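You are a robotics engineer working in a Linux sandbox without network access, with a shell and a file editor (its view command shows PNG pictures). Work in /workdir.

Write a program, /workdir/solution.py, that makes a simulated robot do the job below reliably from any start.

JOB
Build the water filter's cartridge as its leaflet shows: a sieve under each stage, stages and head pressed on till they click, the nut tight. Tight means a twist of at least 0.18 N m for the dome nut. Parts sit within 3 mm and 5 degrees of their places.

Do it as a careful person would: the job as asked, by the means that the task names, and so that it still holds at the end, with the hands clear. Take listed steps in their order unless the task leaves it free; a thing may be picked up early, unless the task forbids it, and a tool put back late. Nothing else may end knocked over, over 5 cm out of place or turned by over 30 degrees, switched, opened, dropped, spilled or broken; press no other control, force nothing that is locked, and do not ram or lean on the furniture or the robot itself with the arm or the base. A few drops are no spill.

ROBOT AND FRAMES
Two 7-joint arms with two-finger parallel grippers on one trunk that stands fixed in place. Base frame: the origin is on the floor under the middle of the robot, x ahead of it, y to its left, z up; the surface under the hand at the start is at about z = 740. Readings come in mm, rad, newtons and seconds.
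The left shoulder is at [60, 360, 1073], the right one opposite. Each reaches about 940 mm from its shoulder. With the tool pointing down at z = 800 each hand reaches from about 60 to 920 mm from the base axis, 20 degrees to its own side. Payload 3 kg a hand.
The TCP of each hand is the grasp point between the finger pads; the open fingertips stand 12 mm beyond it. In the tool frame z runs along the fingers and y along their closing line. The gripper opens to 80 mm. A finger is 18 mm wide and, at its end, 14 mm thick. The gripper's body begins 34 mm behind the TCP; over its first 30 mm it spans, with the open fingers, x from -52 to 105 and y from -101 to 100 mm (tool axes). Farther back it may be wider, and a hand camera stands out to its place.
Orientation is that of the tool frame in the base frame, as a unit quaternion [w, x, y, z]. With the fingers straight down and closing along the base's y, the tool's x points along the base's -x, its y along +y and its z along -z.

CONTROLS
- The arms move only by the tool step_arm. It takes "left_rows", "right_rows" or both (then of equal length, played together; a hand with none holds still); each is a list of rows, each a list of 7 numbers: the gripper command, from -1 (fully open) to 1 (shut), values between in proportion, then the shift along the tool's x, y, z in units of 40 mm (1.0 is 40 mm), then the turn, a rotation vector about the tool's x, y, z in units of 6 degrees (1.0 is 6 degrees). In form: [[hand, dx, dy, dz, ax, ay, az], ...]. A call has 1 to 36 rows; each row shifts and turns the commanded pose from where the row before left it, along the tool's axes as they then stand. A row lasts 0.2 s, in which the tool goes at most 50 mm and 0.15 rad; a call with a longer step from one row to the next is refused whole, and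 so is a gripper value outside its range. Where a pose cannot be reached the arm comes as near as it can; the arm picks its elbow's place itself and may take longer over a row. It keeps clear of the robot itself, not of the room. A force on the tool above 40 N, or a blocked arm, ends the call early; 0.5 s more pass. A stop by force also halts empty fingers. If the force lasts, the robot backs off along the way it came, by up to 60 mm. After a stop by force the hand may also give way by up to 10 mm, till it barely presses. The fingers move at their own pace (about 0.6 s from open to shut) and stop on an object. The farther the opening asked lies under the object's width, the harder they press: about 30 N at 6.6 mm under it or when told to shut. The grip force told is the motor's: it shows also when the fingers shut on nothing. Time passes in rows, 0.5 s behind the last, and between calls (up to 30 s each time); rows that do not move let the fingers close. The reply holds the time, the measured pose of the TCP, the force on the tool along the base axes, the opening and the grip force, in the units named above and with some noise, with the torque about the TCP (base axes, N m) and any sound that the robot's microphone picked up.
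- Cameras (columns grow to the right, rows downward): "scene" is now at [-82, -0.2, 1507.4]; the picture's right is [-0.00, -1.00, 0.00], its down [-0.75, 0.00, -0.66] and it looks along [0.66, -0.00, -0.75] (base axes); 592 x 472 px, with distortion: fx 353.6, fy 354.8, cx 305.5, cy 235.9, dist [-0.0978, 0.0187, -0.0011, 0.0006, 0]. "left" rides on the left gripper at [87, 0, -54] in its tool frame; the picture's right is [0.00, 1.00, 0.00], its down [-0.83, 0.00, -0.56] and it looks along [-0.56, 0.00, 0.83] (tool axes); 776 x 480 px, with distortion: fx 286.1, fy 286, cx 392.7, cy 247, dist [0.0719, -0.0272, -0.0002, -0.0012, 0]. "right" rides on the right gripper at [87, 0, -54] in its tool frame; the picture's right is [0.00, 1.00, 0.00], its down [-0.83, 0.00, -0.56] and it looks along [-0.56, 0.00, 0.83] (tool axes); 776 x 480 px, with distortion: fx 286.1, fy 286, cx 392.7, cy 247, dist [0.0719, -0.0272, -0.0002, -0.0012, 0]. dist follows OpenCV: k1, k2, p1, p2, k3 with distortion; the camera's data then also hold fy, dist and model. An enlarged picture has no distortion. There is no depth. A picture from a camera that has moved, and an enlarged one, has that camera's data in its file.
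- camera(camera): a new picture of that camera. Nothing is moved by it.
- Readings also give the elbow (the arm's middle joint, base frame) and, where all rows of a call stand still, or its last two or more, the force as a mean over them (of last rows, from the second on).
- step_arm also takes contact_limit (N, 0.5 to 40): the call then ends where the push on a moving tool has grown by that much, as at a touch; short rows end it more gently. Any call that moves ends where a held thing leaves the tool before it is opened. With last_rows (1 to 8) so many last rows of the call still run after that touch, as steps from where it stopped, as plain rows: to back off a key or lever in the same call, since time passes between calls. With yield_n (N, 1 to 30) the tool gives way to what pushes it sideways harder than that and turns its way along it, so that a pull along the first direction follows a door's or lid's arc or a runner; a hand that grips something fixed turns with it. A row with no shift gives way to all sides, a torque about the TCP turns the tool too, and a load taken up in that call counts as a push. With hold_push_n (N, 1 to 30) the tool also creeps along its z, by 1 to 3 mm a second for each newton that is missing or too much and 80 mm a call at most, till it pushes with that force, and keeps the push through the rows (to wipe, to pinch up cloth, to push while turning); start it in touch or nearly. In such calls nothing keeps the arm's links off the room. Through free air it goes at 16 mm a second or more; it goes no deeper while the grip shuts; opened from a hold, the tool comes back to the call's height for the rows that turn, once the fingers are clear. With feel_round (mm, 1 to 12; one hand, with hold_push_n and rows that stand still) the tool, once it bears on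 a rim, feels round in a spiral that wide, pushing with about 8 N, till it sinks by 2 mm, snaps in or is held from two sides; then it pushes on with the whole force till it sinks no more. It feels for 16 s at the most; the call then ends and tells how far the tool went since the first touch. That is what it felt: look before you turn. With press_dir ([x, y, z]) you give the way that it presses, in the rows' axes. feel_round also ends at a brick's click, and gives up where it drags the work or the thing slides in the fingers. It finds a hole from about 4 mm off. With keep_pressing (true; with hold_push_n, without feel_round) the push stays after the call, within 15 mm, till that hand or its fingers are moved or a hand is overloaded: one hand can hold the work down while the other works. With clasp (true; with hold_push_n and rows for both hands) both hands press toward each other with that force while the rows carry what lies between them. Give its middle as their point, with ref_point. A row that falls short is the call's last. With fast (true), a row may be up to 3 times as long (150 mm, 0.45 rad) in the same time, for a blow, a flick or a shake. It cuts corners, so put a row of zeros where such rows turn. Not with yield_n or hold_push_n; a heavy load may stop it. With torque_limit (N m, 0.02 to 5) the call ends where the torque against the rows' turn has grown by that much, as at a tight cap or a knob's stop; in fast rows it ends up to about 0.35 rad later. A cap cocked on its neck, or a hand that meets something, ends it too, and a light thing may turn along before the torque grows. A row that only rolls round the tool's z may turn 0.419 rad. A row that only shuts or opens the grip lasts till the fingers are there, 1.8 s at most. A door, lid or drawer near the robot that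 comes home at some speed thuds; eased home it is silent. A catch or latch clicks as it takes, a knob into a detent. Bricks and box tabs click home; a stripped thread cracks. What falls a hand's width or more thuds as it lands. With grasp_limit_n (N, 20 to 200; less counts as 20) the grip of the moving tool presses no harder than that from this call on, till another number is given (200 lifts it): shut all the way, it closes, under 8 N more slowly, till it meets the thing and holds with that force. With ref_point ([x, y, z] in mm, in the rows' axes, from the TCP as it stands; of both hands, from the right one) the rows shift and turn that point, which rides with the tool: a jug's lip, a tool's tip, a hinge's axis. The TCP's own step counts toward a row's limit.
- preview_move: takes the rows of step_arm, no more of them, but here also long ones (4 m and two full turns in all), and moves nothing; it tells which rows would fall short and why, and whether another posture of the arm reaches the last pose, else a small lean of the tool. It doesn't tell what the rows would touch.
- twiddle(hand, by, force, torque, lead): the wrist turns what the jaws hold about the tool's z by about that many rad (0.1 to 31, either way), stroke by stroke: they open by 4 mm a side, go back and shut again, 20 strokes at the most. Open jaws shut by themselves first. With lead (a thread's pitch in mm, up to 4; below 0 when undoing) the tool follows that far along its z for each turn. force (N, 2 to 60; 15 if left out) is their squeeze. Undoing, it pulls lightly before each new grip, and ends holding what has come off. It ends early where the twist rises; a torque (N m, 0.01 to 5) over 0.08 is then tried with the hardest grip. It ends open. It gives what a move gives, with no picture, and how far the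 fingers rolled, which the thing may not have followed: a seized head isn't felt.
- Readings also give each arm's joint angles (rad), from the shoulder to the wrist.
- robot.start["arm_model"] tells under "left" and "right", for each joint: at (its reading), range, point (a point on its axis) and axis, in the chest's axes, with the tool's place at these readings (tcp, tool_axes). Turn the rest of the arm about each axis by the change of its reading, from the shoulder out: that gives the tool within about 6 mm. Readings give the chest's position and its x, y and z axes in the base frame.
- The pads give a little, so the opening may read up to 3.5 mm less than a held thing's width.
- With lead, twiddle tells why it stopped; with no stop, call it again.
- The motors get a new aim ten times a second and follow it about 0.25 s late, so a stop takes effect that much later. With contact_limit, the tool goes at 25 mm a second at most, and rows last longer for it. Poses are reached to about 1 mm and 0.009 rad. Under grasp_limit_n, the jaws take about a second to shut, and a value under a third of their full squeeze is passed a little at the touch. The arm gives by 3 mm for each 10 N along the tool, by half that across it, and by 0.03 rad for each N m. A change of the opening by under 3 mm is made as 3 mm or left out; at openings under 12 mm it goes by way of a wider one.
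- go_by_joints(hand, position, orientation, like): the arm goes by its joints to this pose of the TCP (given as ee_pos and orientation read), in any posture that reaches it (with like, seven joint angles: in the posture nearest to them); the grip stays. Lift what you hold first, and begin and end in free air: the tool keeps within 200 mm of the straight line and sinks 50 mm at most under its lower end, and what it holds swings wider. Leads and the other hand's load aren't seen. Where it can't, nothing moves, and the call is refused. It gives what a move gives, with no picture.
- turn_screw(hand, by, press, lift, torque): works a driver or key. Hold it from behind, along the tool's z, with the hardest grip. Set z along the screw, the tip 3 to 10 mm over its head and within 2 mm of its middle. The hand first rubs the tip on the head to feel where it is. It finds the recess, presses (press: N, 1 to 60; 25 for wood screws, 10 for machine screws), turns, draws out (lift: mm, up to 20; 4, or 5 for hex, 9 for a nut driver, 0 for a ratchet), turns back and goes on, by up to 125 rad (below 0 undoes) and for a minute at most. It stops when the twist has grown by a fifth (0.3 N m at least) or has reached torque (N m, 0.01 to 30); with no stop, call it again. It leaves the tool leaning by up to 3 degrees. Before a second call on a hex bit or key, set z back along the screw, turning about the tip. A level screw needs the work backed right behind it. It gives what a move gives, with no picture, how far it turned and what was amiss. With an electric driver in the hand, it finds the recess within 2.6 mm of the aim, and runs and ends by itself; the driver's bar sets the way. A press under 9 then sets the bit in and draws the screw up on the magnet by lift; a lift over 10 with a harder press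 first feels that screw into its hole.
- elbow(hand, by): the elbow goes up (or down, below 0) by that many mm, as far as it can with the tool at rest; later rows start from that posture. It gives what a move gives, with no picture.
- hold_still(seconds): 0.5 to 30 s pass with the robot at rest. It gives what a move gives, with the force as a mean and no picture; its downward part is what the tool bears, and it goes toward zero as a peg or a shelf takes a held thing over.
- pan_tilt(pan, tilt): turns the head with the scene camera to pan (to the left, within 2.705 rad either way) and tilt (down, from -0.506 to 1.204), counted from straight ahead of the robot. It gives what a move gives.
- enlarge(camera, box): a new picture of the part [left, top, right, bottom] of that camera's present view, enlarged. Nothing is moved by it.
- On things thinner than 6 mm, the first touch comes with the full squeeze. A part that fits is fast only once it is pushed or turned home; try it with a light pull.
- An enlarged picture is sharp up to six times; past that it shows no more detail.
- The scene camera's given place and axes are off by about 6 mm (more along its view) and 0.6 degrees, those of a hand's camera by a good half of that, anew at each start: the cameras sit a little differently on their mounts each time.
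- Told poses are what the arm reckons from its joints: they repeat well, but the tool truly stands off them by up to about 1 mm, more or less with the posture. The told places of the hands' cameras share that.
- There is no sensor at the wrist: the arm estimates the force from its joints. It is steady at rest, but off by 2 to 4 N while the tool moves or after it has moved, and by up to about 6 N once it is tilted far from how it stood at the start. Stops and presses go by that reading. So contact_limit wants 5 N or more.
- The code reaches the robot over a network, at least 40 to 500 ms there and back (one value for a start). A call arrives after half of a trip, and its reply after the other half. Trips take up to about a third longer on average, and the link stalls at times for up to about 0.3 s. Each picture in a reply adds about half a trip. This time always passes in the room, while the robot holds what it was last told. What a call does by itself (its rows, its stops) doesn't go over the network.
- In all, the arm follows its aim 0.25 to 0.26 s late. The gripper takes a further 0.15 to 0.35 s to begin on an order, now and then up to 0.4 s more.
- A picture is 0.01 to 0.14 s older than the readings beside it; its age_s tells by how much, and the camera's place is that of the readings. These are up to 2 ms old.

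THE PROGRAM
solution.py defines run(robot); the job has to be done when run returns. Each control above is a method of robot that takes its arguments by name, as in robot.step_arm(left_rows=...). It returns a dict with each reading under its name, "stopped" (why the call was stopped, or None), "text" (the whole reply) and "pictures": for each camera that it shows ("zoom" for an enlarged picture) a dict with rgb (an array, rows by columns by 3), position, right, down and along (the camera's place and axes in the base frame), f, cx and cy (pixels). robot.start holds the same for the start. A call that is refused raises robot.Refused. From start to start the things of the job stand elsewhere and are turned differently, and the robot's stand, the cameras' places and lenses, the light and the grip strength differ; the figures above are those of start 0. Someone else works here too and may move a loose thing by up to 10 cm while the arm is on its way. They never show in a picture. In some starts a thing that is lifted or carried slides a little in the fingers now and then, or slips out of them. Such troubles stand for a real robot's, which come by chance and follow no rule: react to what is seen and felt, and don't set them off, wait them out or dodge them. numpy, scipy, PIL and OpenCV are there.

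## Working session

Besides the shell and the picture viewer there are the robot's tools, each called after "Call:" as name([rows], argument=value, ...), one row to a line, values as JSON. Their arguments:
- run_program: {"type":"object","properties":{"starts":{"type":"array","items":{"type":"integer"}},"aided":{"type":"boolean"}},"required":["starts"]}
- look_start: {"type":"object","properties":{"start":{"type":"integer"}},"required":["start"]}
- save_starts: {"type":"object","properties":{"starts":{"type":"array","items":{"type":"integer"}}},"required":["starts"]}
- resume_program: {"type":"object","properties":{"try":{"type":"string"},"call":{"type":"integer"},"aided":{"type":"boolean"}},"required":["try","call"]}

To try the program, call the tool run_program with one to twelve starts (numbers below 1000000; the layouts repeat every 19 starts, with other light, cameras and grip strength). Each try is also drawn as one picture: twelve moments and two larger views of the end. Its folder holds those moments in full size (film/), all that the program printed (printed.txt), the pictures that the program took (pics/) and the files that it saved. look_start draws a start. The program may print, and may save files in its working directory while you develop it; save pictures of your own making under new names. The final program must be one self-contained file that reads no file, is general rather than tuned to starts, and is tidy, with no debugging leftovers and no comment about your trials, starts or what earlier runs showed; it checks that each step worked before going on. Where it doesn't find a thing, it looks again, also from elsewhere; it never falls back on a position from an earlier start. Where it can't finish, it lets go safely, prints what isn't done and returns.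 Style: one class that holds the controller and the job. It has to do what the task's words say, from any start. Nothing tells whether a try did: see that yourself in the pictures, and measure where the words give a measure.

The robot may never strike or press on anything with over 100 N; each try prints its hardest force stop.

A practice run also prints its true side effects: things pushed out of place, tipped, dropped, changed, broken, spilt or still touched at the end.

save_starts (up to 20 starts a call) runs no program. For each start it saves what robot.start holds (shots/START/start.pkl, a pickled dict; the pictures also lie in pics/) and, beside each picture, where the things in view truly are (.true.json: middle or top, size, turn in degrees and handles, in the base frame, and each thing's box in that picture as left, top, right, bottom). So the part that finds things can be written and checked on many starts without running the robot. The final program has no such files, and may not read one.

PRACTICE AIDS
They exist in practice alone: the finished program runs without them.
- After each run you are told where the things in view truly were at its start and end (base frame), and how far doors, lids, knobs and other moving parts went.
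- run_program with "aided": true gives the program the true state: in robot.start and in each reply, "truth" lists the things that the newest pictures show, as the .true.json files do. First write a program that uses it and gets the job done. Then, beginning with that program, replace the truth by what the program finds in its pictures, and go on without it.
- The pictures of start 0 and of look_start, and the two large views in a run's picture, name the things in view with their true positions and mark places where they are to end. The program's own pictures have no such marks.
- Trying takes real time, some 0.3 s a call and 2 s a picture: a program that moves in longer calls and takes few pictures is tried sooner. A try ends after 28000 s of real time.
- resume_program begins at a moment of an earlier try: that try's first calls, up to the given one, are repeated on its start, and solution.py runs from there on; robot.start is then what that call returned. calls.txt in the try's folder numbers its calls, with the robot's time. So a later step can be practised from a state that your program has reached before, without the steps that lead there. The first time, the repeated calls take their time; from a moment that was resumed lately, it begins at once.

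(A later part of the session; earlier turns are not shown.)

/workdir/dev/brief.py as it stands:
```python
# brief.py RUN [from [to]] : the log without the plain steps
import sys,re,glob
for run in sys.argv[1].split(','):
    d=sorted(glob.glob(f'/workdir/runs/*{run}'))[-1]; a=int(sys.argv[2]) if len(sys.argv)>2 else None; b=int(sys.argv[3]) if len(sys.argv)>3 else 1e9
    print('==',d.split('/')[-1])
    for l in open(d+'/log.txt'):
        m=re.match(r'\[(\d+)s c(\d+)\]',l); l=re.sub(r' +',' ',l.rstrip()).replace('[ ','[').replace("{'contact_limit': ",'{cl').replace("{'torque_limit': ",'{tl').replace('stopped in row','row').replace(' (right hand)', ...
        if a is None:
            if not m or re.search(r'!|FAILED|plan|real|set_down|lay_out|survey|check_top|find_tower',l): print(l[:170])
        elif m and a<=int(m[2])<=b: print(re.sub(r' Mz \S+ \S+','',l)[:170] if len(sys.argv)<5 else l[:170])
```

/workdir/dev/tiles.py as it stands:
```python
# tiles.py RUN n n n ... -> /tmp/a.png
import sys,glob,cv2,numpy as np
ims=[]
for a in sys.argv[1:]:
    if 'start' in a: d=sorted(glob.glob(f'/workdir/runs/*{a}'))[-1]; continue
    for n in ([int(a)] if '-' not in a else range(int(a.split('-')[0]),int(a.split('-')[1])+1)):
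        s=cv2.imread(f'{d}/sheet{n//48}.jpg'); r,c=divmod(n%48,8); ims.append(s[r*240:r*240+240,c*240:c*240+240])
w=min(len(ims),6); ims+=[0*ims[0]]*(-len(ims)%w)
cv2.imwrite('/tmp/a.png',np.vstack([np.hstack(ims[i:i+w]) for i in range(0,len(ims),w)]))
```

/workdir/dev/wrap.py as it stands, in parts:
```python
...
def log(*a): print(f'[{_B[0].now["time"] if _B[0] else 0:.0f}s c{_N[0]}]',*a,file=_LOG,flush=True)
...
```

```bash
cd /workdir && python3 dev/brief.py 025_start68 308 345 | cut -c1-140 | head -50; python3 dev/tiles.py 025_start68 58-63 77 78 80-83 100 101; for d in runs/02[45]_*; do grep -h "contact_limit': 24" $d/log.txt | tr -s ' ' | sed -E 's/.*24\}//; s/Mz \S+ \S+//' | cut -c1-100; done
```

```text
== 025_start68
[625s c308] seek#80 inspect seal mark 0.56 score 777 at [733.3 218.8 769. ] tilt 41.3 vs guess [0.4 -0.5 -0.1]
[625s c308] plan seal ('left', 'w', 39.9, 'open', 48, 'lean', 0, 'slope', 0, 'heading', -15, 'tilt', 0, 'spare', 0) 0.3s
[629s c309] step l 4 [733.8 219.2 836. ] F [0. -0.3 -0.5] w 47.9 0
[629s c310] seek#81 inspect seal mark 0.68 score 1284 at [734. 217.4 770.8] tilt 91.0 vs guess [0.6 -1.5 1.7]
[629s c310] plan seal ('left', 'w', 11.7, 'open', 20, 'lean', -20, 'slope', 20, 'heading', 75, 'tilt', 0, 'spare', 0) 2.8s
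[638s c311] step l 12 [725.1 198.2 832.1] F [-1.3 1. 1.3] w 19.9 0
[638s c312] seek#82 inspect seal mark 0.61 score 598 at [733.5 218.5 771.1] tilt 89.8 vs guess [-0.4 1.1 0.3]
[638s c312] !! pick the seal does not lie still
[644s c313] step l 11 [398.4 447.4 1100.1] F [-0.8 0.3 -0.1] w 19.9 0
[646s c314] go_by_joints None
[646s c314] slip_on seal
[646s c316] pick seal
[646s c316] plan seal ('left', 'w', 29.7, 'open', 38, 'lean', -30, 'slope', 30, 'heading', 30, 'tilt', 0, 'spare', 0) 3.3s
[653s c317] step l 11 [702.1 200.6 828.4] F [-1.6 -0.9 0.2] w 37.9 0
[653s c318] seek#83 inspect seal mark 0.53 score 444 at [735.8 219. 770.4] tilt 90.0 vs guess [2.2 0.5 -0.7]
[656s c319] step l 1 [715.3 207. 806.5] F [-2.5 1.4 0.8] w 37.9 0
[657s c320] step l 1 [716.4 210. 804.9] F [-1.8 1. 1.2] w 37.9 0
[660s c321] step l 8 {cl9} [731.3 217.8 774.3] F [-1.8 1. 1. ] w 37.9 0
[661s c322] step l 1 [731.3 217.8 774.5] F [-1.5 1.2 1.2] w 5.0 36
[663s c323] step l 5 [731.3 218.2 824.4] F [-3. 0.4 -0.1] w 5.0 36
[663s c323] set_down left
[667s c324] step l 13 [572.2 183.2 819.6] F [-0.4 -0.5 -0.9] w 5.0 36
[669s c325] step l 9 {cl7} [572. 182.9 779.1] F [-0.3 -0.4 -0.5] w 5.0 36
[671s c326] step l 1 [572. 183. 779.3] F [-0.2 -0.5 -0.4] w 19.0 0
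[672s c327] step l 5 [589.9 231.9 809.5] F [-0.4 -0.3 0.1] w 19.0 0
[676s c328] step l 14 [571.9 179.6 817.3] F [-1.3 0.5 -1.6] w 70.1 0
[676s c329] seek#84 inspect seal mark 0.54 score 840 at [573.5 178.7 767.5] tilt 14.1 vs guess [1.7 0.1 15.5]
[676s c330] seek#85 inspect seal mark 0.69 score 1375 at [573.3 179.2 771.3] tilt 91.1 vs guess [-0.2 0.5 3.9]
[684s c331] step l 10 [401.1 451.3 1098.6] F [-1.3 -0.4 -0.4] w 70.1 0
[686s c332] go_by_joints None
[686s c334] pick seal
[686s c334] plan seal ('left', 'w', 13.2, 'open', 21, 'lean', -30, 'slope', 30, 'heading', -120, 'tilt', 0, 'spare', 0) 5.6s
[696s c335] step l 16 [585.7 208.2 827.5] F [-2. 0.3 -0.1] w 21.7 0
[696s c336] seek#86 inspect seal mark 0.63 score 691 at [573.2 178.8 771.2] tilt 89.9 vs guess [-0.1 -0.4 -0.1]
[696s c336] plan seal ('left', 'w', 28.5, 'open', 36, 'lean', -30, 'slope', 30, 'heading', -75, 'tilt', 0, 'spare', 0) 5.2s
[706s c337] step l 6 [562.1 210.5 827.9] F [-0.7 -0.4 0.5] w 36.7 0
[706s c338] seek#87 inspect seal mark 0.66 score 1149 at [573.4 178.8 771. ] tilt 90.3 vs guess [0.3 0. -0.2]
[706s c338] plan seal ('left', 'w', 31.5, 'open', 39, 'lean', -30, 'slope', 30, 'heading', -150, 'tilt', 0, 'spare', 0) 6.6s
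[717s c339] step l 10 [597.9 195.9 827.9] F [-0.4 0.4 -0.2] w 39.7 0
[717s c340] seek#88 inspect seal mark 0.66 score 1223 at [568.6 180.4 771.1] tilt 90.2 vs guess [-4.9 1.6 0.1]
[717s c340] plan seal ('left', 'w', 28.8, 'open', 37, 'lean', -30, 'slope', 30, 'heading', -75, 'tilt', 0, 'spare', 0) 5.7s
[728s c341] step l 10 [561.1 210.2 827.7] F [-0.4 -0.7 -0.1] w 36.7 0
[728s c342] seek#89 inspect seal mark 0.65 score 1139 at [569.1 180.6 771.2] tilt 89.8 vs guess [0.5 0.2 0.1]
[728s c342] !! pick the seal does not lie still
[734s c343] step l 10 [399.8 450.2 1100.2] F [-0.4 1.9 -0.2] w 36.7 0
[734s c343] slip_on seal
[734s c345] pick seal
[734s c345] plan seal ('left', 'w', 31.5, 'open', 40, 'lean', -30, 'slope', 30, 'heading', -150, 'tilt', 0, 'spare', 0) 6.5s
 [ 677.2 -174.4 1013.6] F [ 0. -0.4 11.7]  w 39.7 32 
 [ 610.3 11.5 1012.1] F [0.8 0.2 9.1]  w 39.7 39 
 [ 670.8 60.5 1011.5] F [ 1.3 -2.2 11.9]  w 37.6 40 
 [ 686.7 -51.2 1012.4] F [ 0. 2.9 10.1]  w 40.8 31 
 [ 653.7 24.5 1014.3] F [ 0.2 0.7 11.4]  w 37.8 37 
 [ 665.2 -85.7 1014.4] F [ 1.8 0.3 13.1]  w 37.9 36 
 [ 655.6 42. 1013.5] F [-0.3 -0.6 13.5]  w 37.8 29 
 [ 645.2 -65.9 1012.6] F [ 0.8 -0.4 11.9]  w 37.8 42 
 [ 610.7 8.6 1012. ] F [2. 0. 9.6]  w 37.8 44 
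 [ 636.6 -39.2 1014.2] F [ 1.4 -1.9 13.9]  w 37.8 34 
 [ 651.3 -41.1 1018.5] F [ 0.4 0.9 14.8]  w 38.1 41 
 [ 674.1 63.1 1009.7] F [0.8 0.5 7.9]  w 37.9 30 
 [ 693.7 -132.4 1016.5] F [ 0.4 0.7 15.8]  w 37.8 44 
 [ 631.1 14.4 1040.2] F [-0.9 0.1 1.1]  w 33.5 42 stopped in row 11 (right hand): touch
 [ 631.9 16.6 1011.5] F [-0.2 -1. 11.3]  w 37.8 42 
 [ 667.3 -62.7 1021.9] F [-0.2 -3.1 2.8]  w 9.3 36 stopped in row 13 (right hand): the held thing le
 [ 687.7 10.5 1014.8] F [-1.2 -0.5 11.7]  w 40.0 45 
```

View /tmp/a.png

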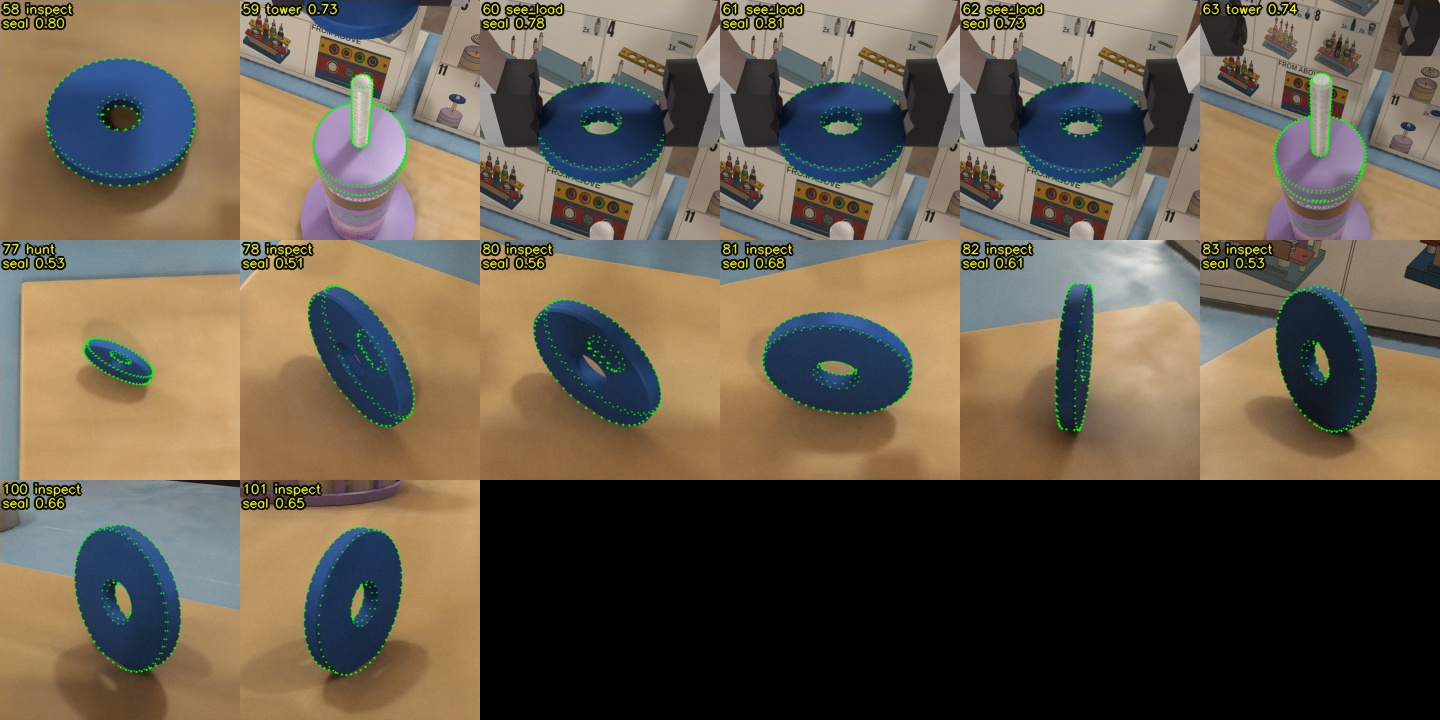

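```bash
cd /workdir && cat > dev/t_seal2.py <<'E'
import re,glob
for d in sorted(glob.glob('runs/02[45]_*')):
    L=open(d+'/log.txt').read().split('\n')
    for i,l in enumerate(L):
        if ' load ' in l and 'see_load seal' in L[i-1]:
            w=re.search(r' w (\S+) (\S+)',L[i-5]); 
            c=[re.search(r'mark (\S+).*tilt (\S+) vs guess (\[.*\])',x).groups() for x in L[i-3:i]]
            print(d[-2:],w[1],w[2],' | '.join(re.sub(' +',' ',' '.join(x)) for x in c),re.sub(' +',' ',l.split('load')[1].split('axis')[0]))
E
python3 dev/t_seal2.py; for s in 58 60; do grep -E "see_load|!!" runs/025_start$s/log.txt | grep -v -E "seal|nut" | sed -E 's/at \[[^]]*\] //' | tr -s ' ' | cut -c1-120; done
```

```text
40 36.5 31 0.75 2.3 [-1.6 -1. 1.9] | 0.77 0.3 [ 2.1 0.1 -1.1] | 0.74 3.7 [ 7.3 1.7 -5.2]  [-1.9 -0.5 14.2] 
43 34.6 39 0.76 0.5 [ 1.6 0.4 -0.3] | 0.76 2.1 [ 3.9 2. -2.4] | 0.64 6.4 [ 9. 5.5 -7. ]  [-0.7 -0.6 13.3] 
46 33.2 39 0.78 0.7 [ 1.8 1.2 -0.9] | 0.78 1.1 [ 3.9 2.6 -2.7] | 0.68 4.7 [ 9. 6. -7.2]  [-2.8 -0.1 12.6] 
56 37.0 31 0.75 2.1 [-1.6 -0.8 2. ] | 0.78 0.5 [ 1.6 0.8 -0.8] | 0.71 3.0 [ 5.5 3. -4.1]  [-1.4 0. 13.1] 
57 33.9 38 0.75 1.3 [ 0.3 -0. 0.6] | 0.78 1.2 [ 3. 1.8 -1.8] | 0.70 4.5 [ 7.8 5. -6.2]  [-3. -0.2 14.3] 
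58 34.2 35 0.77 2.2 [-0.5 0.3 0.9] | 0.81 0.5 [ 2.6 1.7 -1.8] | 0.73 4.0 [ 7.8 4. -6.3]  [-2.2 0.5 14.3] 
60 34.7 28 0.73 1.8 [-1.5 -2.8 2.6] | 0.76 0.9 [ 1.8 -0.5 -0.3] | 0.71 4.0 [ 6.3 2.5 -4.2]  [ 0.1 -1.4 11.7] 
61 33.6 41 0.77 0.8 [-0.2 1.3 0.5] | 0.79 1.1 [ 2.9 2.8 -2.1] | 0.68 4.8 [ 8.6 5.7 -6.7]  [-2.3 1.3 13.6] 
62 33.9 41 0.77 1.1 [-0.5 0.6 0.7] | 0.80 1.0 [ 2.1 2.2 -1.6] | 0.70 4.6 [ 6.8 5.3 -5.8]  [-1.8 0.7 12.8] 
63 33.5 34 0.77 0.7 [2.6 1. 0.1] | 0.80 2.1 [ 5.1 2.3 -1.9] | 0.63 1.6 [ 4.6 2.2 -1.5]  [-2.8 -0.5 13.5] 
64 34.2 40 0.82 0.9 [ 1.8 1.2 -1.7] | 0.78 3.3 [ 4.8 2.9 -4.6] | 0.68 8.6 [ 10.4 5.9 -10.1]  [-1.6 0.2 14.3] 
65 33.9 30 0.75 0.7 [-1. -1.4 0.7] | 0.80 1.6 [ 1.6 0.4 -2. ] | 0.69 6.1 [ 6.5 3.8 -7.1]  [-0.3 -0.5 13.2] 
66 33.1 43 0.80 0.3 [ 1.2 0.8 -0.8] | 0.81 1.3 [ 4. 1.8 -3.2] | 0.67 5.7 [10.1 4. -8.4]  [-2.4 0.3 13.7] 
67 33.5 42 0.75 1.6 [0.3 0.3 0.8] | 0.76 2.0 [ 2.7 2.1 -1.5] | 0.67 3.1 [ 4.8 3.8 -3.5]  [-1.8 0.1 13.3] 
67 33.5 42 0.75 1.8 [-1.4 -1.3 2. ] | 0.77 2.5 [ 0.7 0.3 -0. ] | 0.65 5.9 [ 5.5 3.6 -4.6]  [-1.2 -0.1 12.2] 
68 35.4 36 0.78 1.0 [-0. -0.4 0.4] | 0.81 1.0 [ 2.9 1.1 -1.9] | 0.73 4.7 [ 8.2 3.6 -6.2]  [-1.8 -0.3 13.4] 
70 35.3 43 0.77 0.4 [0.3 0.5 0. ] | 0.78 1.1 [ 2.7 2. -2. ] | 0.70 2.6 [ 5.1 3.6 -4.2]  [-1.5 0.3 13.3] 
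[138s c63] conf#26 see_load sieve mark 0.62 tilt 2.0 vs guess [0.3 0. 0.1] 2
[173s c81] !! press_on the clay stage left the hand
[228s c106] conf#35 see_load clay stage mark 0.68 tilt 0.3 vs guess [-0.4 -0.5 0.7] 0
[264s c129] conf#38 see_load sieve mark 0.65 tilt 0.4 vs guess [ 0.1 0.1 -0.2] 0
[303s c152] conf#42 see_load sand stage mark 0.62 tilt 0.2 vs guess [0.1 0. 0.6] 0
[345s c172] conf#45 see_load sieve mark 0.66 tilt 0.7 vs guess [ 0.2 0.2 -0.5] 0
[383s c196] conf#49 see_load zeolite stage mark 0.68 tilt 0.7 vs guess [ 0. 0.2 -0.1] 0
[418s c215] conf#52 see_load sieve mark 0.62 tilt 1.2 vs guess [ 1.4 -0.2 -0.5] 0
[455s c235] conf#56 see_load carbon stage mark 0.70 tilt 1.0 vs guess [ 0.8 0.3 -0.3] 0
[491s c255] conf#59 see_load head mark 0.63 tilt 1.2 vs guess [-0.8 -0.1 0.3] 0
[589s c308] conf#69 see_load dome mark 0.75 tilt 0.4 vs guess [-0.4 -0.3 0.6] 0
[200s c79] !! set_down the head left the hand
[284s c114] !! pick the fingers did not close on the sieve
[293s c121] !! pick the sieve is not where it was
[338s c147] conf#44 see_load sieve mark 0.69 tilt 0.1 vs guess [ 0.5 0.2 -0.1] 0
[373s c168] conf#48 see_load clay stage mark 0.74 tilt 0.5 vs guess [ 0.5 -0.5 0.4] 0
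[408s c187] !! lay_in the sieve left the hand
[455s c214] conf#57 see_load sieve mark 0.70 tilt 0.9 vs guess [0.2 0.2 0.1] 1
[492s c237] conf#61 see_load sand stage mark 0.67 tilt 0.0 vs guess [ 0.7 -0.8 0.4] 0
[503s c247] conf#63 see_load sand stage mark 0.67 tilt 0.1 vs guess [ 0.7 -0.6 0.4] 0
[535s c266] conf#66 see_load sieve mark 0.71 tilt 1.3 vs guess [ 0.7 0.1 -0.3] 1
[568s c285] conf#70 see_load zeolite stage mark 0.71 tilt 0.3 vs guess [ 0.3 -0.9 0.9] 0
[577s c293] conf#72 see_load zeolite stage mark 0.71 tilt 0.3 vs guess [ 0.9 -0.8 -0.1] 0
[586s c300] conf#74 see_load zeolite stage mark 0.70 tilt 0.5 vs guess [ 0.4 -0.6 -0.1] 0
[594s c304] !! press_on the zeolite stage does not go in
[633s c324] conf#78 see_load zeolite stage mark 0.76 tilt 0.5 vs guess [-0.2 0.2 -0.1] 0
[668s c343] conf#81 see_load sieve mark 0.72 tilt 0.7 vs guess [-0.3 0.6 0.6] 0
[705s c361] conf#85 see_load carbon stage mark 0.72 tilt 0.4 vs guess [-0.1 0.5 0.1] 0
[738s c378] !! press_on the head left the hand
[832s c420] conf#95 see_load head mark 0.63 tilt 0.1 vs guess [-0.4 -1.1 0.3] 0
[936s c472] conf#105 see_load dome mark 0.75 tilt 0.8 vs guess [ 0.3 -1.2 -0.2] 1
```

```bash
cd /workdir && cat > dev/t_bias.py <<'E'
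import re,glob,numpy as np,collections
Z=collections.defaultdict(list); Xs=collections.defaultdict(list)
for d in sorted(glob.glob('runs/02[45]_*')):
    L=open(d+'/log.txt').read().split('\n')
    for i,l in enumerate(L):
        m=re.search(r'inspect (.*) mark (\S+) score \S+ at \[(.*?)\] tilt (\S+)',l)
        if m and float(m[4])<3 and float(m[2])>.5:
            z=float(m[3].split()[2]); e=min((z-f for f in (740,752,760)),key=abs); Z[m[1].split()[-1]].append(e)
        m=re.search(r' load \[(.*?)\] axis \[(.*?),',l)
        if m and abs(float(m[2]))<.03:
            k=re.search(r'see_load (.*) mark',L[i-1])[1].split()[-1]; Xs[k].append([float(x) for x in m[1].split()])
for k in Z: print(k,len(Z[k]),'inspect z err %.2f +- %.2f'%(np.mean(Z[k]),np.std(Z[k])),'load',np.median(Xs[k],0).round(2),np.std(Xs[k],0).round(2))
E
python3 dev/t_bias.py; python3 dev/brief.py 025_start60 234 304 | cut -c1-125 | grep -v -E "load \[|go_by"
```

```text
sieve 73 inspect z err 0.44 +- 0.18 load [-0.2   0.15 15.1 ] [0.57 0.41 0.88]
stage 75 inspect z err 0.32 +- 0.32 load [ 0.   0.1 35.7] [0.59 0.52 0.7 ]
head 23 inspect z err -0.27 +- 0.49 load [ 0.8   0.   54.25] [0.74 0.44 0.59]
seal 16 inspect z err -0.19 +- 0.34 load [-1.8 -0.1 13.3] [0.84 0.59 0.71]
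dome 16 inspect z err -0.46 +- 0.30 load [ 0.55 -0.25 21.75] [0.56 0.54 1.3 ]
nut 32 inspect z err -0.11 +- 0.37 load [-1.2 -0.1 14.5] [0.69 0.47 0.72]
== 025_start60
[488s c234] step r 5 [776.7 -80. 837.9] F [0.1 1.1 -1.4] w 56.8 29
[492s c235] step r 13 [652.4 38.5 934.7] F [1.1 1. -1. ] w 56.8 29
[492s c236] tower#60 clay stage [653.2 38.5 806.3] 0.77
[492s c237] conf#61 see_load sand stage mark 0.67 at [653.1 37.8 898.4] tilt 0.0 vs guess [0.7 -0.8 0.4] 0
[495s c238] step r 3 [653.4 39.8 903.5] F [0.5 0.9 -1.5] w 56.8 28
[496s c239] step r 5 {cl7} [652.5 39.8 891.2] F [1.2 -0.1 -0.2] w 56.8 29
[497s c240] step r 1 {cl7} [652.5 39.8 891.2] F [1.2 -0.1 -0.2] w 56.8 29
[498s c241] step r 1 {cl7} [652.5 38.3 889.5] F [1.9 0.2 -0.1] w 56.8 29
[499s c242] step r 1 {cl7} [652.6 39.6 890.5] F [2.1 -0.2 -0.6] w 56.8 29
[501s c243] step r 9 {cl9} [652.8 39.4 885.2] F [1.1 -0.3 -1.3] w 56.8 29 row 6: touch
[502s c244] step r 3 [652.4 39.5 910.6] F [0. 0.5 -1.3] w 56.8 29
[503s c245] step r 1 [652.4 39.4 932.9] F [1.2 0.9 -0.6] w 56.8 29
[503s c246] tower#62 clay stage [653.1 38.8 806.3] 0.76
[503s c247] conf#63 see_load sand stage mark 0.67 at [653.3 38.8 897.1] tilt 0.1 vs guess [0.7 -0.6 0.4] 0
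[506s c248] step r 3 [652.8 39.5 902.1] F [1.2 1. -1.4] w 56.8 29
[508s c249] step r 5 {cl7} [652.7 39.5 890.3] F [1.4 1.3 -1.3] w 56.8 29
[510s c250] step r 9 {cl9} [652.8 39.1 878.7] F [-0.4 0.8 0.2] w 56.8 29 row 9: touch
[514s c251] step r 21 {cl26} [653.9 39.7 877.4] F [0.2 1.5 -0.6] w 56.8 28 snap row 13: touch
[515s c252] step r 1 [652.8 39.7 877.3] F [0.2 1.4 -0.2] w 79.8 0
[515s c252] DONE press_on sand stage
[516s c253] step r 4 [652. 39.8 937.9] F [1. 0.6 -1.1] w 79.8 0
[520s c254] step r 13 [396.9 -448.6 1098.8] F [1.6 0.4 -0.5] w 79.8 0
[520s c254] lay_in sieve
[520s c256] pick sieve
[520s c256] plan sieve ('left', 'w', 11.0, 'open', 33, 'lean', 0, 'slope', 0, 'heading', -15, 'tilt', None, 'spare', 0) 0.0s
[523s c257] step l 9 [553.9 239.9 828.3] F [0.7 -1.1 1.2] w 33.0 0
[523s c258] seek#64 inspect sieve mark 0.80 score 1979 at [555.5 239.3 752.6] tilt 0.2 vs guess [0. -0.1 0.5]
[525s c259] step l 1 [554.5 239.5 804.8] F [-1.2 1.5 0.4] w 33.0 0
[526s c260] step l 1 [555.5 239.5 802.4] F [-0.7 1.1 0.5] w 33.0 0
[528s c261] step l 8 {cl9} [555.8 239.6 767.5] F [0.1 1.2 1.6] w 33.0 0
[529s c262] step l 1 [555.8 239.6 767.7] F [-0.4 1.2 1.1] w 10.6 29
[531s c263] step l 5 [555.8 240. 817.2] F [0.6 1. 0. ] w 10.6 29
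[535s c264] step l 16 [653.4 39.1 945.9] F [0.1 1.3 -0.4] w 10.6 29
[535s c265] tower#65 sand stage [653.4 39.9 841.8] 0.89
[535s c266] conf#66 see_load sieve mark 0.71 at [653.8 39.4 930.7] tilt 1.3 vs guess [0.7 0.1 -0.3] 1
[538s c267] step l 3 [652.9 39.3 915.7] F [0.4 2.1 -0.2] w 10.6 29
[540s c268] step l 4 {cl7} [653.2 39.7 903.7] F [1.8 0. 0.5] w 10.6 30
[542s c269] step l 10 {cl7} [653.4 39.7 888. ] F [0.8 -0.7 2.1] w 10.6 29 row 10: touch
[544s c270] step l 1 [653.2 40.2 887.9] F [1.3 -0.1 1.5] w 17.9 0
[546s c271] step l 5 [653.4 39.6 942.6] F [0.3 0.3 -2.4] w 17.9 0
[546s c272] conf#67 is_seated sieve mark 0.58 at [653.5 40.1 872.7] tilt 0.5 vs guess [0.1 0.2 0.2] 0
[546s c272] DONE lay_in sieve
[550s c273] step l 12 [401.5 450.3 1099.8] F [1.4 0.3 1.2] w 17.9 0
[550s c273] press_on zeolite stage
[550s c275] pick zeolite stage
[550s c275] plan zeolite stage ('right', 'w', 58.0, 'open', 80, 'lean', 0, 'slope', 0, 'heading', 30, 'tilt', None, 'spare', 
[553s c276] step r 9 [631.4 -278.8 847.7] F [0. 1. -0.4] w 79.8 0
[553s c277] seek#68 inspect zeolite stage mark 0.80 score 8415 at [633.3 -279. 751.3] tilt 0.4 vs guess [0.9 0.2 -0.7]
[558s c278] step r 1 [632.4 -278.6 822.9] F [1. 0.2 0.5] w 79.8 0
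[559s c279] step r 1 [633.3 -278.9 822.6] F [1.2 0.5 0. ] w 79.8 0
[561s c280] step r 8 {cl9} [633.2 -279.4 786.6] F [1. -0.2 -0.5] w 79.8 0
[563s c281] step r 1 [633.2 -279.4 786.7] F [1. 0. -0.6] w 57.7 29
[564s c282] step r 5 [632.5 -279.6 836.4] F [-0.4 -0.4 -0.5] w 57.7 28
[568s c283] step r 12 [654.3 39.5 966.1] F [0.6 -0.8 -1.2] w 57.7 29
[568s c284] tower#69 sand stage [654.6 39.9 840.8] 0.79
[568s c285] conf#70 see_load zeolite stage mark 0.71 at [654.7 38.4 931.7] tilt 0.3 vs guess [0.3 -0.9 0.9] 0
[571s c286] step r 3 [655.5 40.8 933.3] F [1. 1.1 -1.4] w 57.7 29
[573s c287] step r 5 {cl7} [655.7 40.9 921.7] F [0.8 0.6 -1. ] w 57.7 29
[573s c288] step r 1 {cl7} [654.7 41.1 923.2] F [1.1 0.8 -1.5] w 57.7 29
[575s c289] step r 9 {cl9} [654.7 40.8 919.1] F [0. 0.3 0. ] w 57.7 29 row 6: touch
[576s c290] step r 3 [654.3 40.7 942.7] F [1. 0.1 -2.4] w 57.7 29
[577s c291] step r 1 [654.3 40.6 965. ] F [1.5 0.1 -1.3] w 57.7 30
[577s c292] tower#71 sand stage [654.6 39.7 840.8] 0.79
[577s c293] conf#72 see_load zeolite stage mark 0.71 at [654.9 39.5 930.7] tilt 0.3 vs guess [0.9 -0.8 -0.1] 0
[581s c294] step r 3 [654.2 40.7 934.3] F [-0.7 0.1 -1.4] w 57.7 29
[582s c295] step r 5 {cl7} [654.5 40.8 922.9] F [0.5 0.5 -0.2] w 57.7 29
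[584s c296] step r 9 {cl9} [654.4 40.6 918.9] F [0.3 -0.2 0.8] w 57.7 29 row 6: touch
[586s c297] step r 3 [654.3 40.6 942.9] F [1. -0.1 -1.5] w 57.7 29
[586s c298] step r 1 [654.4 40.2 965.3] F [0.4 0.5 -1.9] w 57.7 29
[586s c299] tower#73 sand stage [654.6 39.9 841. ] 0.79
[586s c300] conf#74 see_load zeolite stage mark 0.70 at [654.7 39.4 930.9] tilt 0.5 vs guess [0.4 -0.6 -0.1] 0
[590s c301] step r 3 [654.9 40.6 935.5] F [0.6 -0.2 -1. ] w 57.7 29
[591s c302] step r 5 {cl7} [654.5 40.6 923.5] F [0.7 0.7 -0.8] w 57.7 29
[593s c303] step r 9 {cl9} [654.6 40.6 918.8] F [-0.6 0.7 -1.1] w 57.7 30 row 6: touch
[594s c304] step r 3 [654.4 40.3 943.1] F [0.2 0.7 -0.6] w 57.7 29
[594s c304] !! press_on the zeolite stage does not go in
```

```bash
cd /workdir && cat src/e_grips.py; sed -n 1,56p src/a_shapes.py; python3 dev/brief.py 025_start60 | cut -c1-125 | head -50
```

```text
# ---------------------------------------------------------------- ways to hold the parts

ORDER = [kind for stage in STAGES for kind in ("sieve", stage)] + ["head", "seal", "dome", "nut"]
ON_STUD = {"seal": 25, "dome": 30, "nut": 75.2}  # heights of their places above the head's foot
PITCH = 1.5
TIGHT = .34  # N m, safely over the 0.18 that is asked
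ANY_SPIN, ANY_LEAN = range(0, 360, 15), range(-170, 171, 5)
FROM_BELOW = [lean for lean in ANY_LEAN if abs(lean) > 60]
EASY_FIRST = sorted(range(-165, 181, 15), key=abs)  # the tool's headings, counted from the arm's own

# For each kind: the spot that is gripped (x and z), how far beyond the TCP it lies, the width there,
# the tool's spins about the part and its leans about the closing line, and the leans with which the
# part can go onto the cartridge. The other grips serve to move a part or to stand it up.
GRIPS = {
    "sieve": [((0, 8), 7, 11, ANY_SPIN, [0], [0]), ((0, 1), 4, 47.5, ANY_SPIN, FROM_BELOW, [])],
    "head": [((0, 51), 4, 10, ANY_SPIN, ANY_LEAN, range(-35, 11))],
    "seal": [((0, 4), 9, 41.8, ANY_SPIN, [0], [0])],
    "dome": [((0, 18), 4, 58, ANY_SPIN, ANY_LEAN, range(-35, 11))],
    "nut": [((0, 6.5), 7, 19, (0, 180), [0], [0]), ((0, 11.5), 4, 41.7, (90, 270), ANY_LEAN, []),
            *(((x, 17), 4, 4.3, (0, 180), range(-10, 11, 10), []) for x in (-20, 20))],
    **{name: [((0, 32), 4, 58, ANY_SPIN, ANY_LEAN, range(-35, 11)), ((0, 17), 4, 58, ANY_SPIN, FROM_BELOW, [])]
       for name in STAGES},
}


def squared(kind, frame):
    """The same pose, with a round part turned about its axis so that its y is level."""
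    if kind == "nut":
        return frame
    axis = frame[:3, 2] * (-1 if kind == "seal" and frame[2, 2] < 0 else 1)
    level = unit(np.cross(Z, axis) if 1 < angle(axis, Z) < 179 else np.cross(axis, X))
    foot = place(frame, shape(kind).middle) - axis * shape(kind).middle[2]
    return pose(foot, np.stack([np.cross(level, axis), level, axis], 1))


def alike(kind, frame, like):
    """The same pose of a part, named so that its axes lie nearest to those of another."""
    frame = squared(kind, frame)
    if kind == "nut":
        return frame if frame[:3, 0] @ like[:3, 0] > 0 else frame @ pose(rotation=turn(Z, 180))
    return pose(frame[:3, 3], swing(like[:3, 2], frame[:3, 2]) @ like[:3, :3])


def tool_on(frame, grip, floor):
    """The tool's pose for a grip on a part, lifted so that the fingertips clear the floor; None if
    the pads would then miss the spot."""
    tool = backed(frame @ grip.spot, grip.sink)
    tips = place(tool, surface(fingers(grip.opening)[0], 7) * [[[1, 1, 1]], [[1, -1, 1]]]).reshape(-1, 3)
    tool = raised(tool, max(np.max(floor(tips) + 1.8 - tips[:, 2]), 0))
    x, _, z = local(tool, (frame @ grip.spot)[:3, 3])
    return tool if abs(x) < 7.6 and z < 9.9 else None


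def fetching(tool):
    """The stops on the way to a grip and up again."""
    return [backed(tool, 60), tool, raised(tool, 50)]


def grips_on(kind, frame, play):
    """The grips on a part that come from above, with the fingers opened by play mm more than needed."""
    for (x, z), sink, width, spins, leans, final in GRIPS[kind]:
        for spin, lean in product(spins, leans):
            rotation = turn(Z, spin) @ turn(Y, lean) @ DOWN
            _, closing, along = frame[2, :3] @ rotation
            if along < -.5 and abs(closing) < .6:
                yield Record(spot=pose([x, 0, z], rotation), sink=sink, width=width, least=.72 * width - 2,
                             opening=min(width + play, 80), lean=lean, final=lean in final)


def rough_grips_on(kind, frame, play):
    """Grips round a small part as a whole, which leave it to turn between the fingers as it will."""
    model = shape(kind)
    for heading, lean in product(ANY_SPIN, range(-60, 61, 10)) if model.reach < 25 else ():
        spot = pose(.75 * model.middle, frame[:3, :3].T @ turn(Z, heading) @ turn(Y, lean) @ DOWN)
        width = 2 * abs(local(spot, model.hull)[:, 1]).max()
        yield Record(spot=spot, sink=6, width=width, least=2, opening=width + play, lean=lean, final=False)


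# What is tried for a part, in turn: the grips, the fingers' play, the spare room round the hand, and
# the tilts with which the part may be set down (None: it goes straight onto the cartridge).
EASY = [(grips_on, 22, 14, [None]), (grips_on, 10, 14, [None])]
ASIDE = [(grips_on, 22, 6, range(0, 31, 10)), (grips_on, 8, 4, range(0, 31, 10))]
RESORTS = [*EASY, (grips_on, 22, 4, [None]), (grips_on, 8, 4, [None]), *ASIDE, (grips_on, 8, 0, [None]),
           *((grips, 8, spare, [*range(0, 45, 5), *range(45, 131, 15)]) for spare in (2, -3) for grips in (grips_on, rough_grips_on))]


def heading_of(vector):
    return float(np.degrees(np.arctan2(vector[1], vector[0])))


def wrapped(degrees):
    return (degrees + 180) % 360 - 180
"""Builds the water filter's cartridge on its stone cage, step by step as the leaflet shows.

Lengths are in mm. A pose is a 4 x 4 matrix in the base frame. A part's own frame has
its origin in the middle of its foot and z along its axis, toward its top.
"""
from copy import copy
from functools import lru_cache
from itertools import islice, product
from types import SimpleNamespace as Record

import cv2
import numpy as np
from scipy.ndimage import gaussian_filter1d
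from scipy.spatial import ConvexHull
from scipy.spatial.transform import Rotation

X, Y, Z = np.eye(3)
HANDS = ("left", "right")
OTHER = {"left": "right", "right": "left"}
DOWN = np.diag([-1., 1., -1.])
TABLE, BOARD = 740, 752

# The stages from the bottom up (leaflet steps 3, 5, 7 and 9), with the colours of their fillings.
STAGES = {"clay stage": "red", "sand stage": "yellow", "zeolite stage": "green", "carbon stage": "black"}


def spigot():
    return [(19.5, 10, "purple"), (19.5, 0, "purple"), (23.2, 0, "purple"), (24.5, 1.2, "purple")]


def socket(floor, colour):
    return [(29, floor + 14.4, "purple"), (28.4, floor + 15, "purple"), (26.6, floor + 15, "purple"),
            (25.1, floor + 13.5, "purple"), (25.1, floor, colour), (0, floor, None)]


# Half sections of the parts: radius, height, and the colour of the face that begins there.
SECTIONS = {
    "cage": [(0, 0, None), (61.9, 0, None), (61.9, 44, "purple"), (29, 50, "purple")] + socket(50, "purple"),
    "sieve": [(0, 0, "white"), (23.7, 0, "white"), (23.7, 2, "white"), (6, 2, "white"), (6, 11.5, "white"),
              (5, 12.5, "white"), (0, 12.5, None)],
    "head": [(0, 10, "purple")] + spigot() + [
        (24.5, 10, "purple"), (28.85, 10, "purple"), (28.85, 23.9, "purple"), (27.9, 24.9, "purple"),
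        (4.95, 25, "white"), (4.95, 81.7, "white"), (3.9, 83, "white"), (0, 83, None)],
    "seal": [(6.5, 0, "blue"), (20.9, 0, "blue"), (20.9, 4.6, "blue"), (20.5, 5, "blue"), (6.5, 5, "blue"),
             (5.5, 4, "blue"), (5.5, 1, "blue")],
    "dome": [(8, 0, "white"), (28.2, 0, "white"), (28.9, .9, "white"), (28.95, 24, "white"), (27.3, 32, "white"),
             (23.2, 39.3, "white"), (16, 44, "white"), (5.6, 45.2, None), (5.6, 2, None)],
    "nut": [(5.9, 0, "white"), (9.85, 0, "white"), (9.85, 9.3, "white"), (9.4, 10, "white"), (5.25, 10, None),
            (5.25, .6, "white")],
    **{name: [(0, 10, colour)] + spigot() + [(24.5, 10, colour), (29, 10, colour), (29, 30.5, "purple")]
       + socket(30.5, colour) for name, colour in STAGES.items()},
}
WING = np.array([(9.5, 2.7), (18.15, 4.8), (20.85, 11.5), (19.1, 20.5), (13.1, 20.5), (7.4, 10)])
WING_HALF = 2.13
SEAL_STAND = (-15, -11, -8), (15, 11, 0)  # the two small blocks of the board that the seal lies on

== 025_start60
[4s c2] find_tower
[10s c7] seek#0 find_tower cage mark 0.76 score 9911 at [653.5 35.6 758.9] tilt 0.0 vs guess [0.3 1.6 6.9]
[56s c31] survey
[128s c49] lay_out
[128s c51] !gone zeolite stage [640.9 -323.8 791.3]
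[128s c51] survey
[144s c58] plan sieve ('left', 'w', 11.0, 'open', 33, 'lean', 0, 'slope', 0, 'heading', -45, 'tilt', 0, 'spare', 0) 0.1s
[159s c64] set_down left
[174s c71] plan head ('right', 'w', 10.0, 'open', 32, 'lean', 90, 'slope', 26, 'heading', -207, 'tilt', 20, 'spare', 0) 3.1s
[195s c78] set_down right
[200s c79] !! set_down the head left the hand
[210s c82] lay_out
[210s c84] survey
[227s c91] plan head ('right', 'w', 10.0, 'open', 32, 'lean', 90, 'slope', 23, 'heading', -256, 'tilt', 20, 'spare', 0) 2.3s
[248s c98] set_down right
[227s c106] DONE lay_out
[273s c108] plan sieve ('left', 'w', 11.0, 'open', 33, 'lean', 0, 'slope', 0, 'heading', -15, 'tilt', None, 'spare', 0) 0.1s
[284s c114] !! pick the fingers did not close on the sieve
[290s c119] plan sieve ('left', 'w', 11.0, 'open', 33, 'lean', 0, 'slope', 0, 'heading', -60, 'tilt', None, 'spare', 0) 0.1s
[293s c121] !! pick the sieve is not where it was
[298s c122] check_top sieve
[301s c126] seek#39 check_top sieve mark 0.05 score 59 at [648.9 39.1 805.5] tilt 13.6 vs guess [-2. 1.2 3.3]
[301s c127] seek#40 check_top sieve mark 0.06 score 86 at [645. 41.7 823.3] tilt 1.8 vs guess [-5.9 3.8 6.3]
[309s c130] survey
[322s c137] plan sieve ('left', 'w', 11.0, 'open', 33, 'lean', 0, 'slope', 0, 'heading', -105, 'tilt', None, 'spare', 0) 0.1s
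[355s c158] plan clay stage ('right', 'w', 58.0, 'open', 80, 'lean', 0, 'slope', 0, 'heading', 0, 'tilt', None, 'spare', 0) 0
[392s c179] plan sieve ('left', 'w', 11.0, 'open', 33, 'lean', 0, 'slope', 31, 'heading', -177, 'tilt', None, 'spare', 0) 0.1
[408s c187] !! lay_in the sieve left the hand
[413s c189] check_top sieve
[416s c193] seek#52 check_top sieve mark 0.07 score 72 at [681.1 50.6 860.7] tilt 142.1 vs guess [29.4 12. 23.3]
[416s c194] seek#53 check_top sieve mark 0.15 score 86 at [666.4 45.5 868.9] tilt 38.8 vs guess [14.7 6.9 16.7]
[424s c197] survey
[438s c204] plan sieve ('left', 'w', 11.0, 'open', 33, 'lean', 0, 'slope', 0, 'heading', -30, 'tilt', None, 'spare', 0) 0.1s
[472s c227] plan sand stage ('right', 'w', 58.0, 'open', 80, 'lean', 0, 'slope', 0, 'heading', 15, 'tilt', None, 'spare', 0) 
[520s c256] plan sieve ('left', 'w', 11.0, 'open', 33, 'lean', 0, 'slope', 0, 'heading', -15, 'tilt', None, 'spare', 0) 0.0s
[550s c275] plan zeolite stage ('right', 'w', 58.0, 'open', 80, 'lean', 0, 'slope', 0, 'heading', 30, 'tilt', None, 'spare', 
[594s c304] !! press_on the zeolite stage does not go in
[596s c305] set_down right
[614s c315] plan zeolite stage ('left', 'w', 58.0, 'open', 80, 'lean', 0, 'slope', 0, 'heading', -15, 'tilt', None, 'spare', 
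[651s c334] plan sieve ('left', 'w', 11.0, 'open', 33, 'lean', 0, 'slope', 1, 'heading', 0, 'tilt', None, 'spare', 0) 0.1s
[684s c352] plan carbon stage ('left', 'w', 58.0, 'open', 80, 'lean', 0, 'slope', 1, 'heading', 0, 'tilt', None, 'spare', 0) 
[723s c371] plan head ('right', 'w', 10.0, 'open', 32, 'lean', 0, 'slope', 0, 'heading', 30, 'tilt', None, 'spare', 0) 0.2s
[738s c378] !! press_on the head left the hand
[742s c380] check_top head
[744s c383] seek#88 check_top head mark 0.27 score 421 at [602.7 62.7 966.8] tilt 58.2 vs guess [-51. 23.1 20.3]
[744s c384] seek#89 check_top head mark 0.25 score 336 at [612.7 51. 978.1] tilt 56.2 vs guess [-41. 11.4 21.2]
[756s c387] survey
[772s c394] plan head ('right', 'w', 10.0, 'open', 32, 'lean', 80, 'slope', 33, 'heading', -270, 'tilt', 10, 'spare', 0) 3.3s
[788s c400] set_down right
```

```bash
cd /workdir && for r in "76 80" "108 122" "185 188" "376 379"; do python3 dev/brief.py 025_start60 $r | cut -c1-140 | tail -n +2; done; python3 dev/brief.py 025_start58 79 83 | cut -c1-140; grep -E "hunt" runs/025_start60/log.txt | tr -s ' ' | cut -c1-100 | head -24; python3 dev/tiles.py 025_start60 33-38
```

```text
[192s c76] step r 7 {cl9} [489.8 -167.7 763.1] F [-0.1 1.3 -0.1] w 32.2 0
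[194s c77] step r 1 [489.4 -167.7 762.9] F [-1.1 0.9 -0.4] w 8.4 29
[195s c78] step r 5 [489.6 -168. 812.9] F [0.8 1. -1.7] w 8.4 29
[195s c78] set_down right
[200s c79] step r 14 [452.8 -158.2 834.2] F [-0.9 0.7 1.8] w 0.0 22 row 13: the held thing left the tool
[200s c79] !! set_down the head left the hand
[201s c80] step r 1 [453.1 -158.5 834.2] F [-0.3 0.3 1.5] w 22.1 0
[273s c108] pick sieve
[273s c108] plan sieve ('left', 'w', 11.0, 'open', 33, 'lean', 0, 'slope', 0, 'heading', -15, 'tilt', None, 'spare', 0) 0.1s
[277s c109] step l 10 [644.1 238.8 827.9] F [1. 1.1 0.3] w 33.0 0
[277s c110] seek#35 inspect sieve mark 0.76 score 1722 at [643.9 237.8 752.5] tilt 0.1 vs guess [0.4 0. 0.3]
[280s c111] step l 1 [643.8 240.3 803.1] F [0.9 0.3 -0.3] w 33.0 0
[281s c112] step l 1 [643.6 238.4 803.3] F [1.2 1. 0.6] w 33.0 0
[283s c113] step l 8 {cl9} [644.3 238.1 768. ] F [-0.2 -0.6 0.2] w 33.0 0
[284s c114] step l 1 [644.2 238.1 768. ] F [-0.3 -0.6 0.2] w 0.0 22
[284s c114] !! pick the fingers did not close on the sieve
[286s c115] step l 1 [644.2 238.1 767.9] F [-0.2 -0.5 0.2] w 22.1 0
[287s c116] step l 5 [644. 238.4 827.8] F [1.1 0.6 0.1] w 22.1 0
[290s c117] step l 10 [399.5 448.4 1100.1] F [1.3 0. -0.1] w 22.1 0
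[290s c117] lay_in sieve
[290s c119] pick sieve
[290s c119] plan sieve ('left', 'w', 11.0, 'open', 33, 'lean', 0, 'slope', 0, 'heading', -60, 'tilt', None, 'spare', 0) 0.1s
[293s c120] step l 10 [643.7 238.8 827.6] F [0.2 0.1 -1.1] w 33.0 0
[293s c121] seek#36 inspect sieve mark 0.01 score 0 at [654.1 245. 750.1] tilt 10.5 vs guess [10.2 7.2 -2.5]
[293s c121] !! pick the sieve is not where it was
[298s c122] step l 10 [399.8 447.9 1100.3] F [0.8 1.4 0.4] w 33.0 0
[298s c122] check_top sieve
[404s c185] step l 1 [495.4 190.2 765. ] F [0.1 1.6 0. ] w 10.9 29
[406s c186] step l 5 [496. 190.1 814.5] F [1.5 -0.8 -2. ] w 10.9 29
[408s c187] step l 19 [542.3 145.1 843.5] F [-0.4 0.2 -0.6] w 0.0 23 row 6: the held thing left the tool
[408s c187] !! lay_in the sieve left the hand
[409s c188] step l 1 [542.1 145. 843.5] F [0.4 0.4 -1. ] w 22.1 0
[734s c376] step r 1 [446.8 -172.8 793.3] F [1.1 0.4 0. ] w 9.5 29
[736s c377] step r 5 [446.2 -173.4 843.3] F [0.9 1. -0.5] w 8.1 29
[738s c378] step r 21 [445. -173.9 1044.8] F [0.3 -0.2 -0.1] w 0.0 22 thud row 8: the held thing left the tool
[738s c378] !! press_on the head left the hand
[740s c379] step r 1 [445. -173.9 1044.8] F [0.2 -0.2 0.1] w 22.1 0
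== 025_start58
[167s c79] step r 1 [667.8 -459.1 775.4] F [-0.9 -0.5 1.2] w 57.8 36
[169s c80] step r 5 [667.9 -459.7 824.7] F [1.1 -0.5 0.6] w 47.7 0 row 5: the held thing left the tool
[173s c81] step r 19 [662.6 -86.9 896.9] F [0.2 0.6 -0.6] w 0.0 26
[173s c81] !! press_on the clay stage left the hand
[174s c82] step r 1 [662.5 -86.6 897. ] F [0.1 0.9 -0.3] w 22.0 0
[177s c83] step r 11 [398.8 -450.6 1098.8] F [2.2 0.7 0. ] w 22.0 0
[177s c83] check_top clay stage
[59s c36] seek#10 hunt head mark 0.54 score 3266 at [ 448.3 -151. 776.3] tilt 111.9 vs guess [-14.1 
[59s c36] seek#11 hunt carbon stage mark 0.20 score 551 at [ 490. -167.5 751.1] tilt 57.2 vs guess [
[59s c36] seek#12 hunt clay stage mark 0.12 score 444 at [ 490. -167.5 751.1] tilt 57.2 vs guess [ 3
[59s c36] seek#13 hunt zeolite stage mark 0.12 score 444 at [ 490. -167.5 751.1] tilt 57.2 vs guess 
[59s c36] seek#14 hunt sand stage mark 0.12 score 444 at [ 490. -167.5 751.1] tilt 57.2 vs guess [ 3
[59s c37] seek#15 hunt carbon stage mark 0.72 score 8052 at [736.6 156.4 750. ] tilt 0.5 vs guess [-
[59s c38] seek#16 hunt clay stage mark 0.74 score 7644 at [ 729.9 -335.8 738.2] tilt 0.2 vs guess [1
[59s c39] seek#17 hunt zeolite stage mark 0.48 score 2058 at [ 640.8 -323.4 791.6] tilt 104.8 vs gue
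[59s c39] seek#18 hunt sand stage mark 0.23 score 1282 at [ 640.8 -323.4 791.6] tilt 104.8 vs guess 
[59s c40] seek#19 hunt sand stage mark 0.76 score 8217 at [776.5 -78.6 752.5] tilt 0.1 vs guess [ 5.
[59s c41] seek#20 hunt seal mark 0.78 score 1803 at [ 573.5 -101.3 759.3] tilt 0.1 vs guess [ 0.5 -0
[59s c42] seek#21 hunt sieve mark 0.28 score 175 at [ 651.7 -192.4 770.5] tilt 23.3 vs guess [ 5.3 -
[59s c42] seek#22 hunt dome mark 0.78 score 2884 at [ 647.2 -188.3 751.1] tilt 0.6 vs guess [ 4.7 1.
[59s c43] seek#23 hunt sieve mark 0.76 score 1914 at [503.3 190.4 751. ] tilt 31.2 vs guess [-1.3 -1
[59s c44] seek#24 hunt sieve mark 0.74 score 1954 at [641. 162.4 751.7] tilt 0.3 vs guess [ 2.2 1.3 
[59s c45] seek#25 hunt sieve mark 0.77 score 1994 at [599.3 335.1 751.3] tilt 0.5 vs guess [ 3.6 1.9
[59s c46] seek#26 hunt sieve mark 0.81 score 2256 at [643.9 237.6 750.5] tilt 0.5 vs guess [ 2.7 0.6
[59s c47] seek#27 hunt nut mark 0.72 score 1344 at [ 746.6 -155.8 748.4] tilt 1.4 vs guess [ 3.1 2. 
[134s c56] seek#28 hunt zeolite stage mark 0.75 score 7068 at [ 632.2 -278.3 752.8] tilt 0.1 vs gues
[217s c89] seek#32 hunt head mark 0.63 score 4425 at [ 476.9 -176.9 775.6] tilt 112.5 vs guess [-4.8
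[315s c135] seek#41 hunt sieve mark 0.85 score 2372 at [555.5 239.5 752.3] tilt 0.2 vs guess [ 0.3 -
[431s c202] seek#54 hunt sieve mark 0.83 score 2360 at [536. 156.6 751.9] tilt 0.1 vs guess [ 1.1 0.
[762s c392] seek#90 hunt head mark 0.65 score 4731 at [ 448.4 -236.6 775.4] tilt 112.7 vs guess [-1.
```

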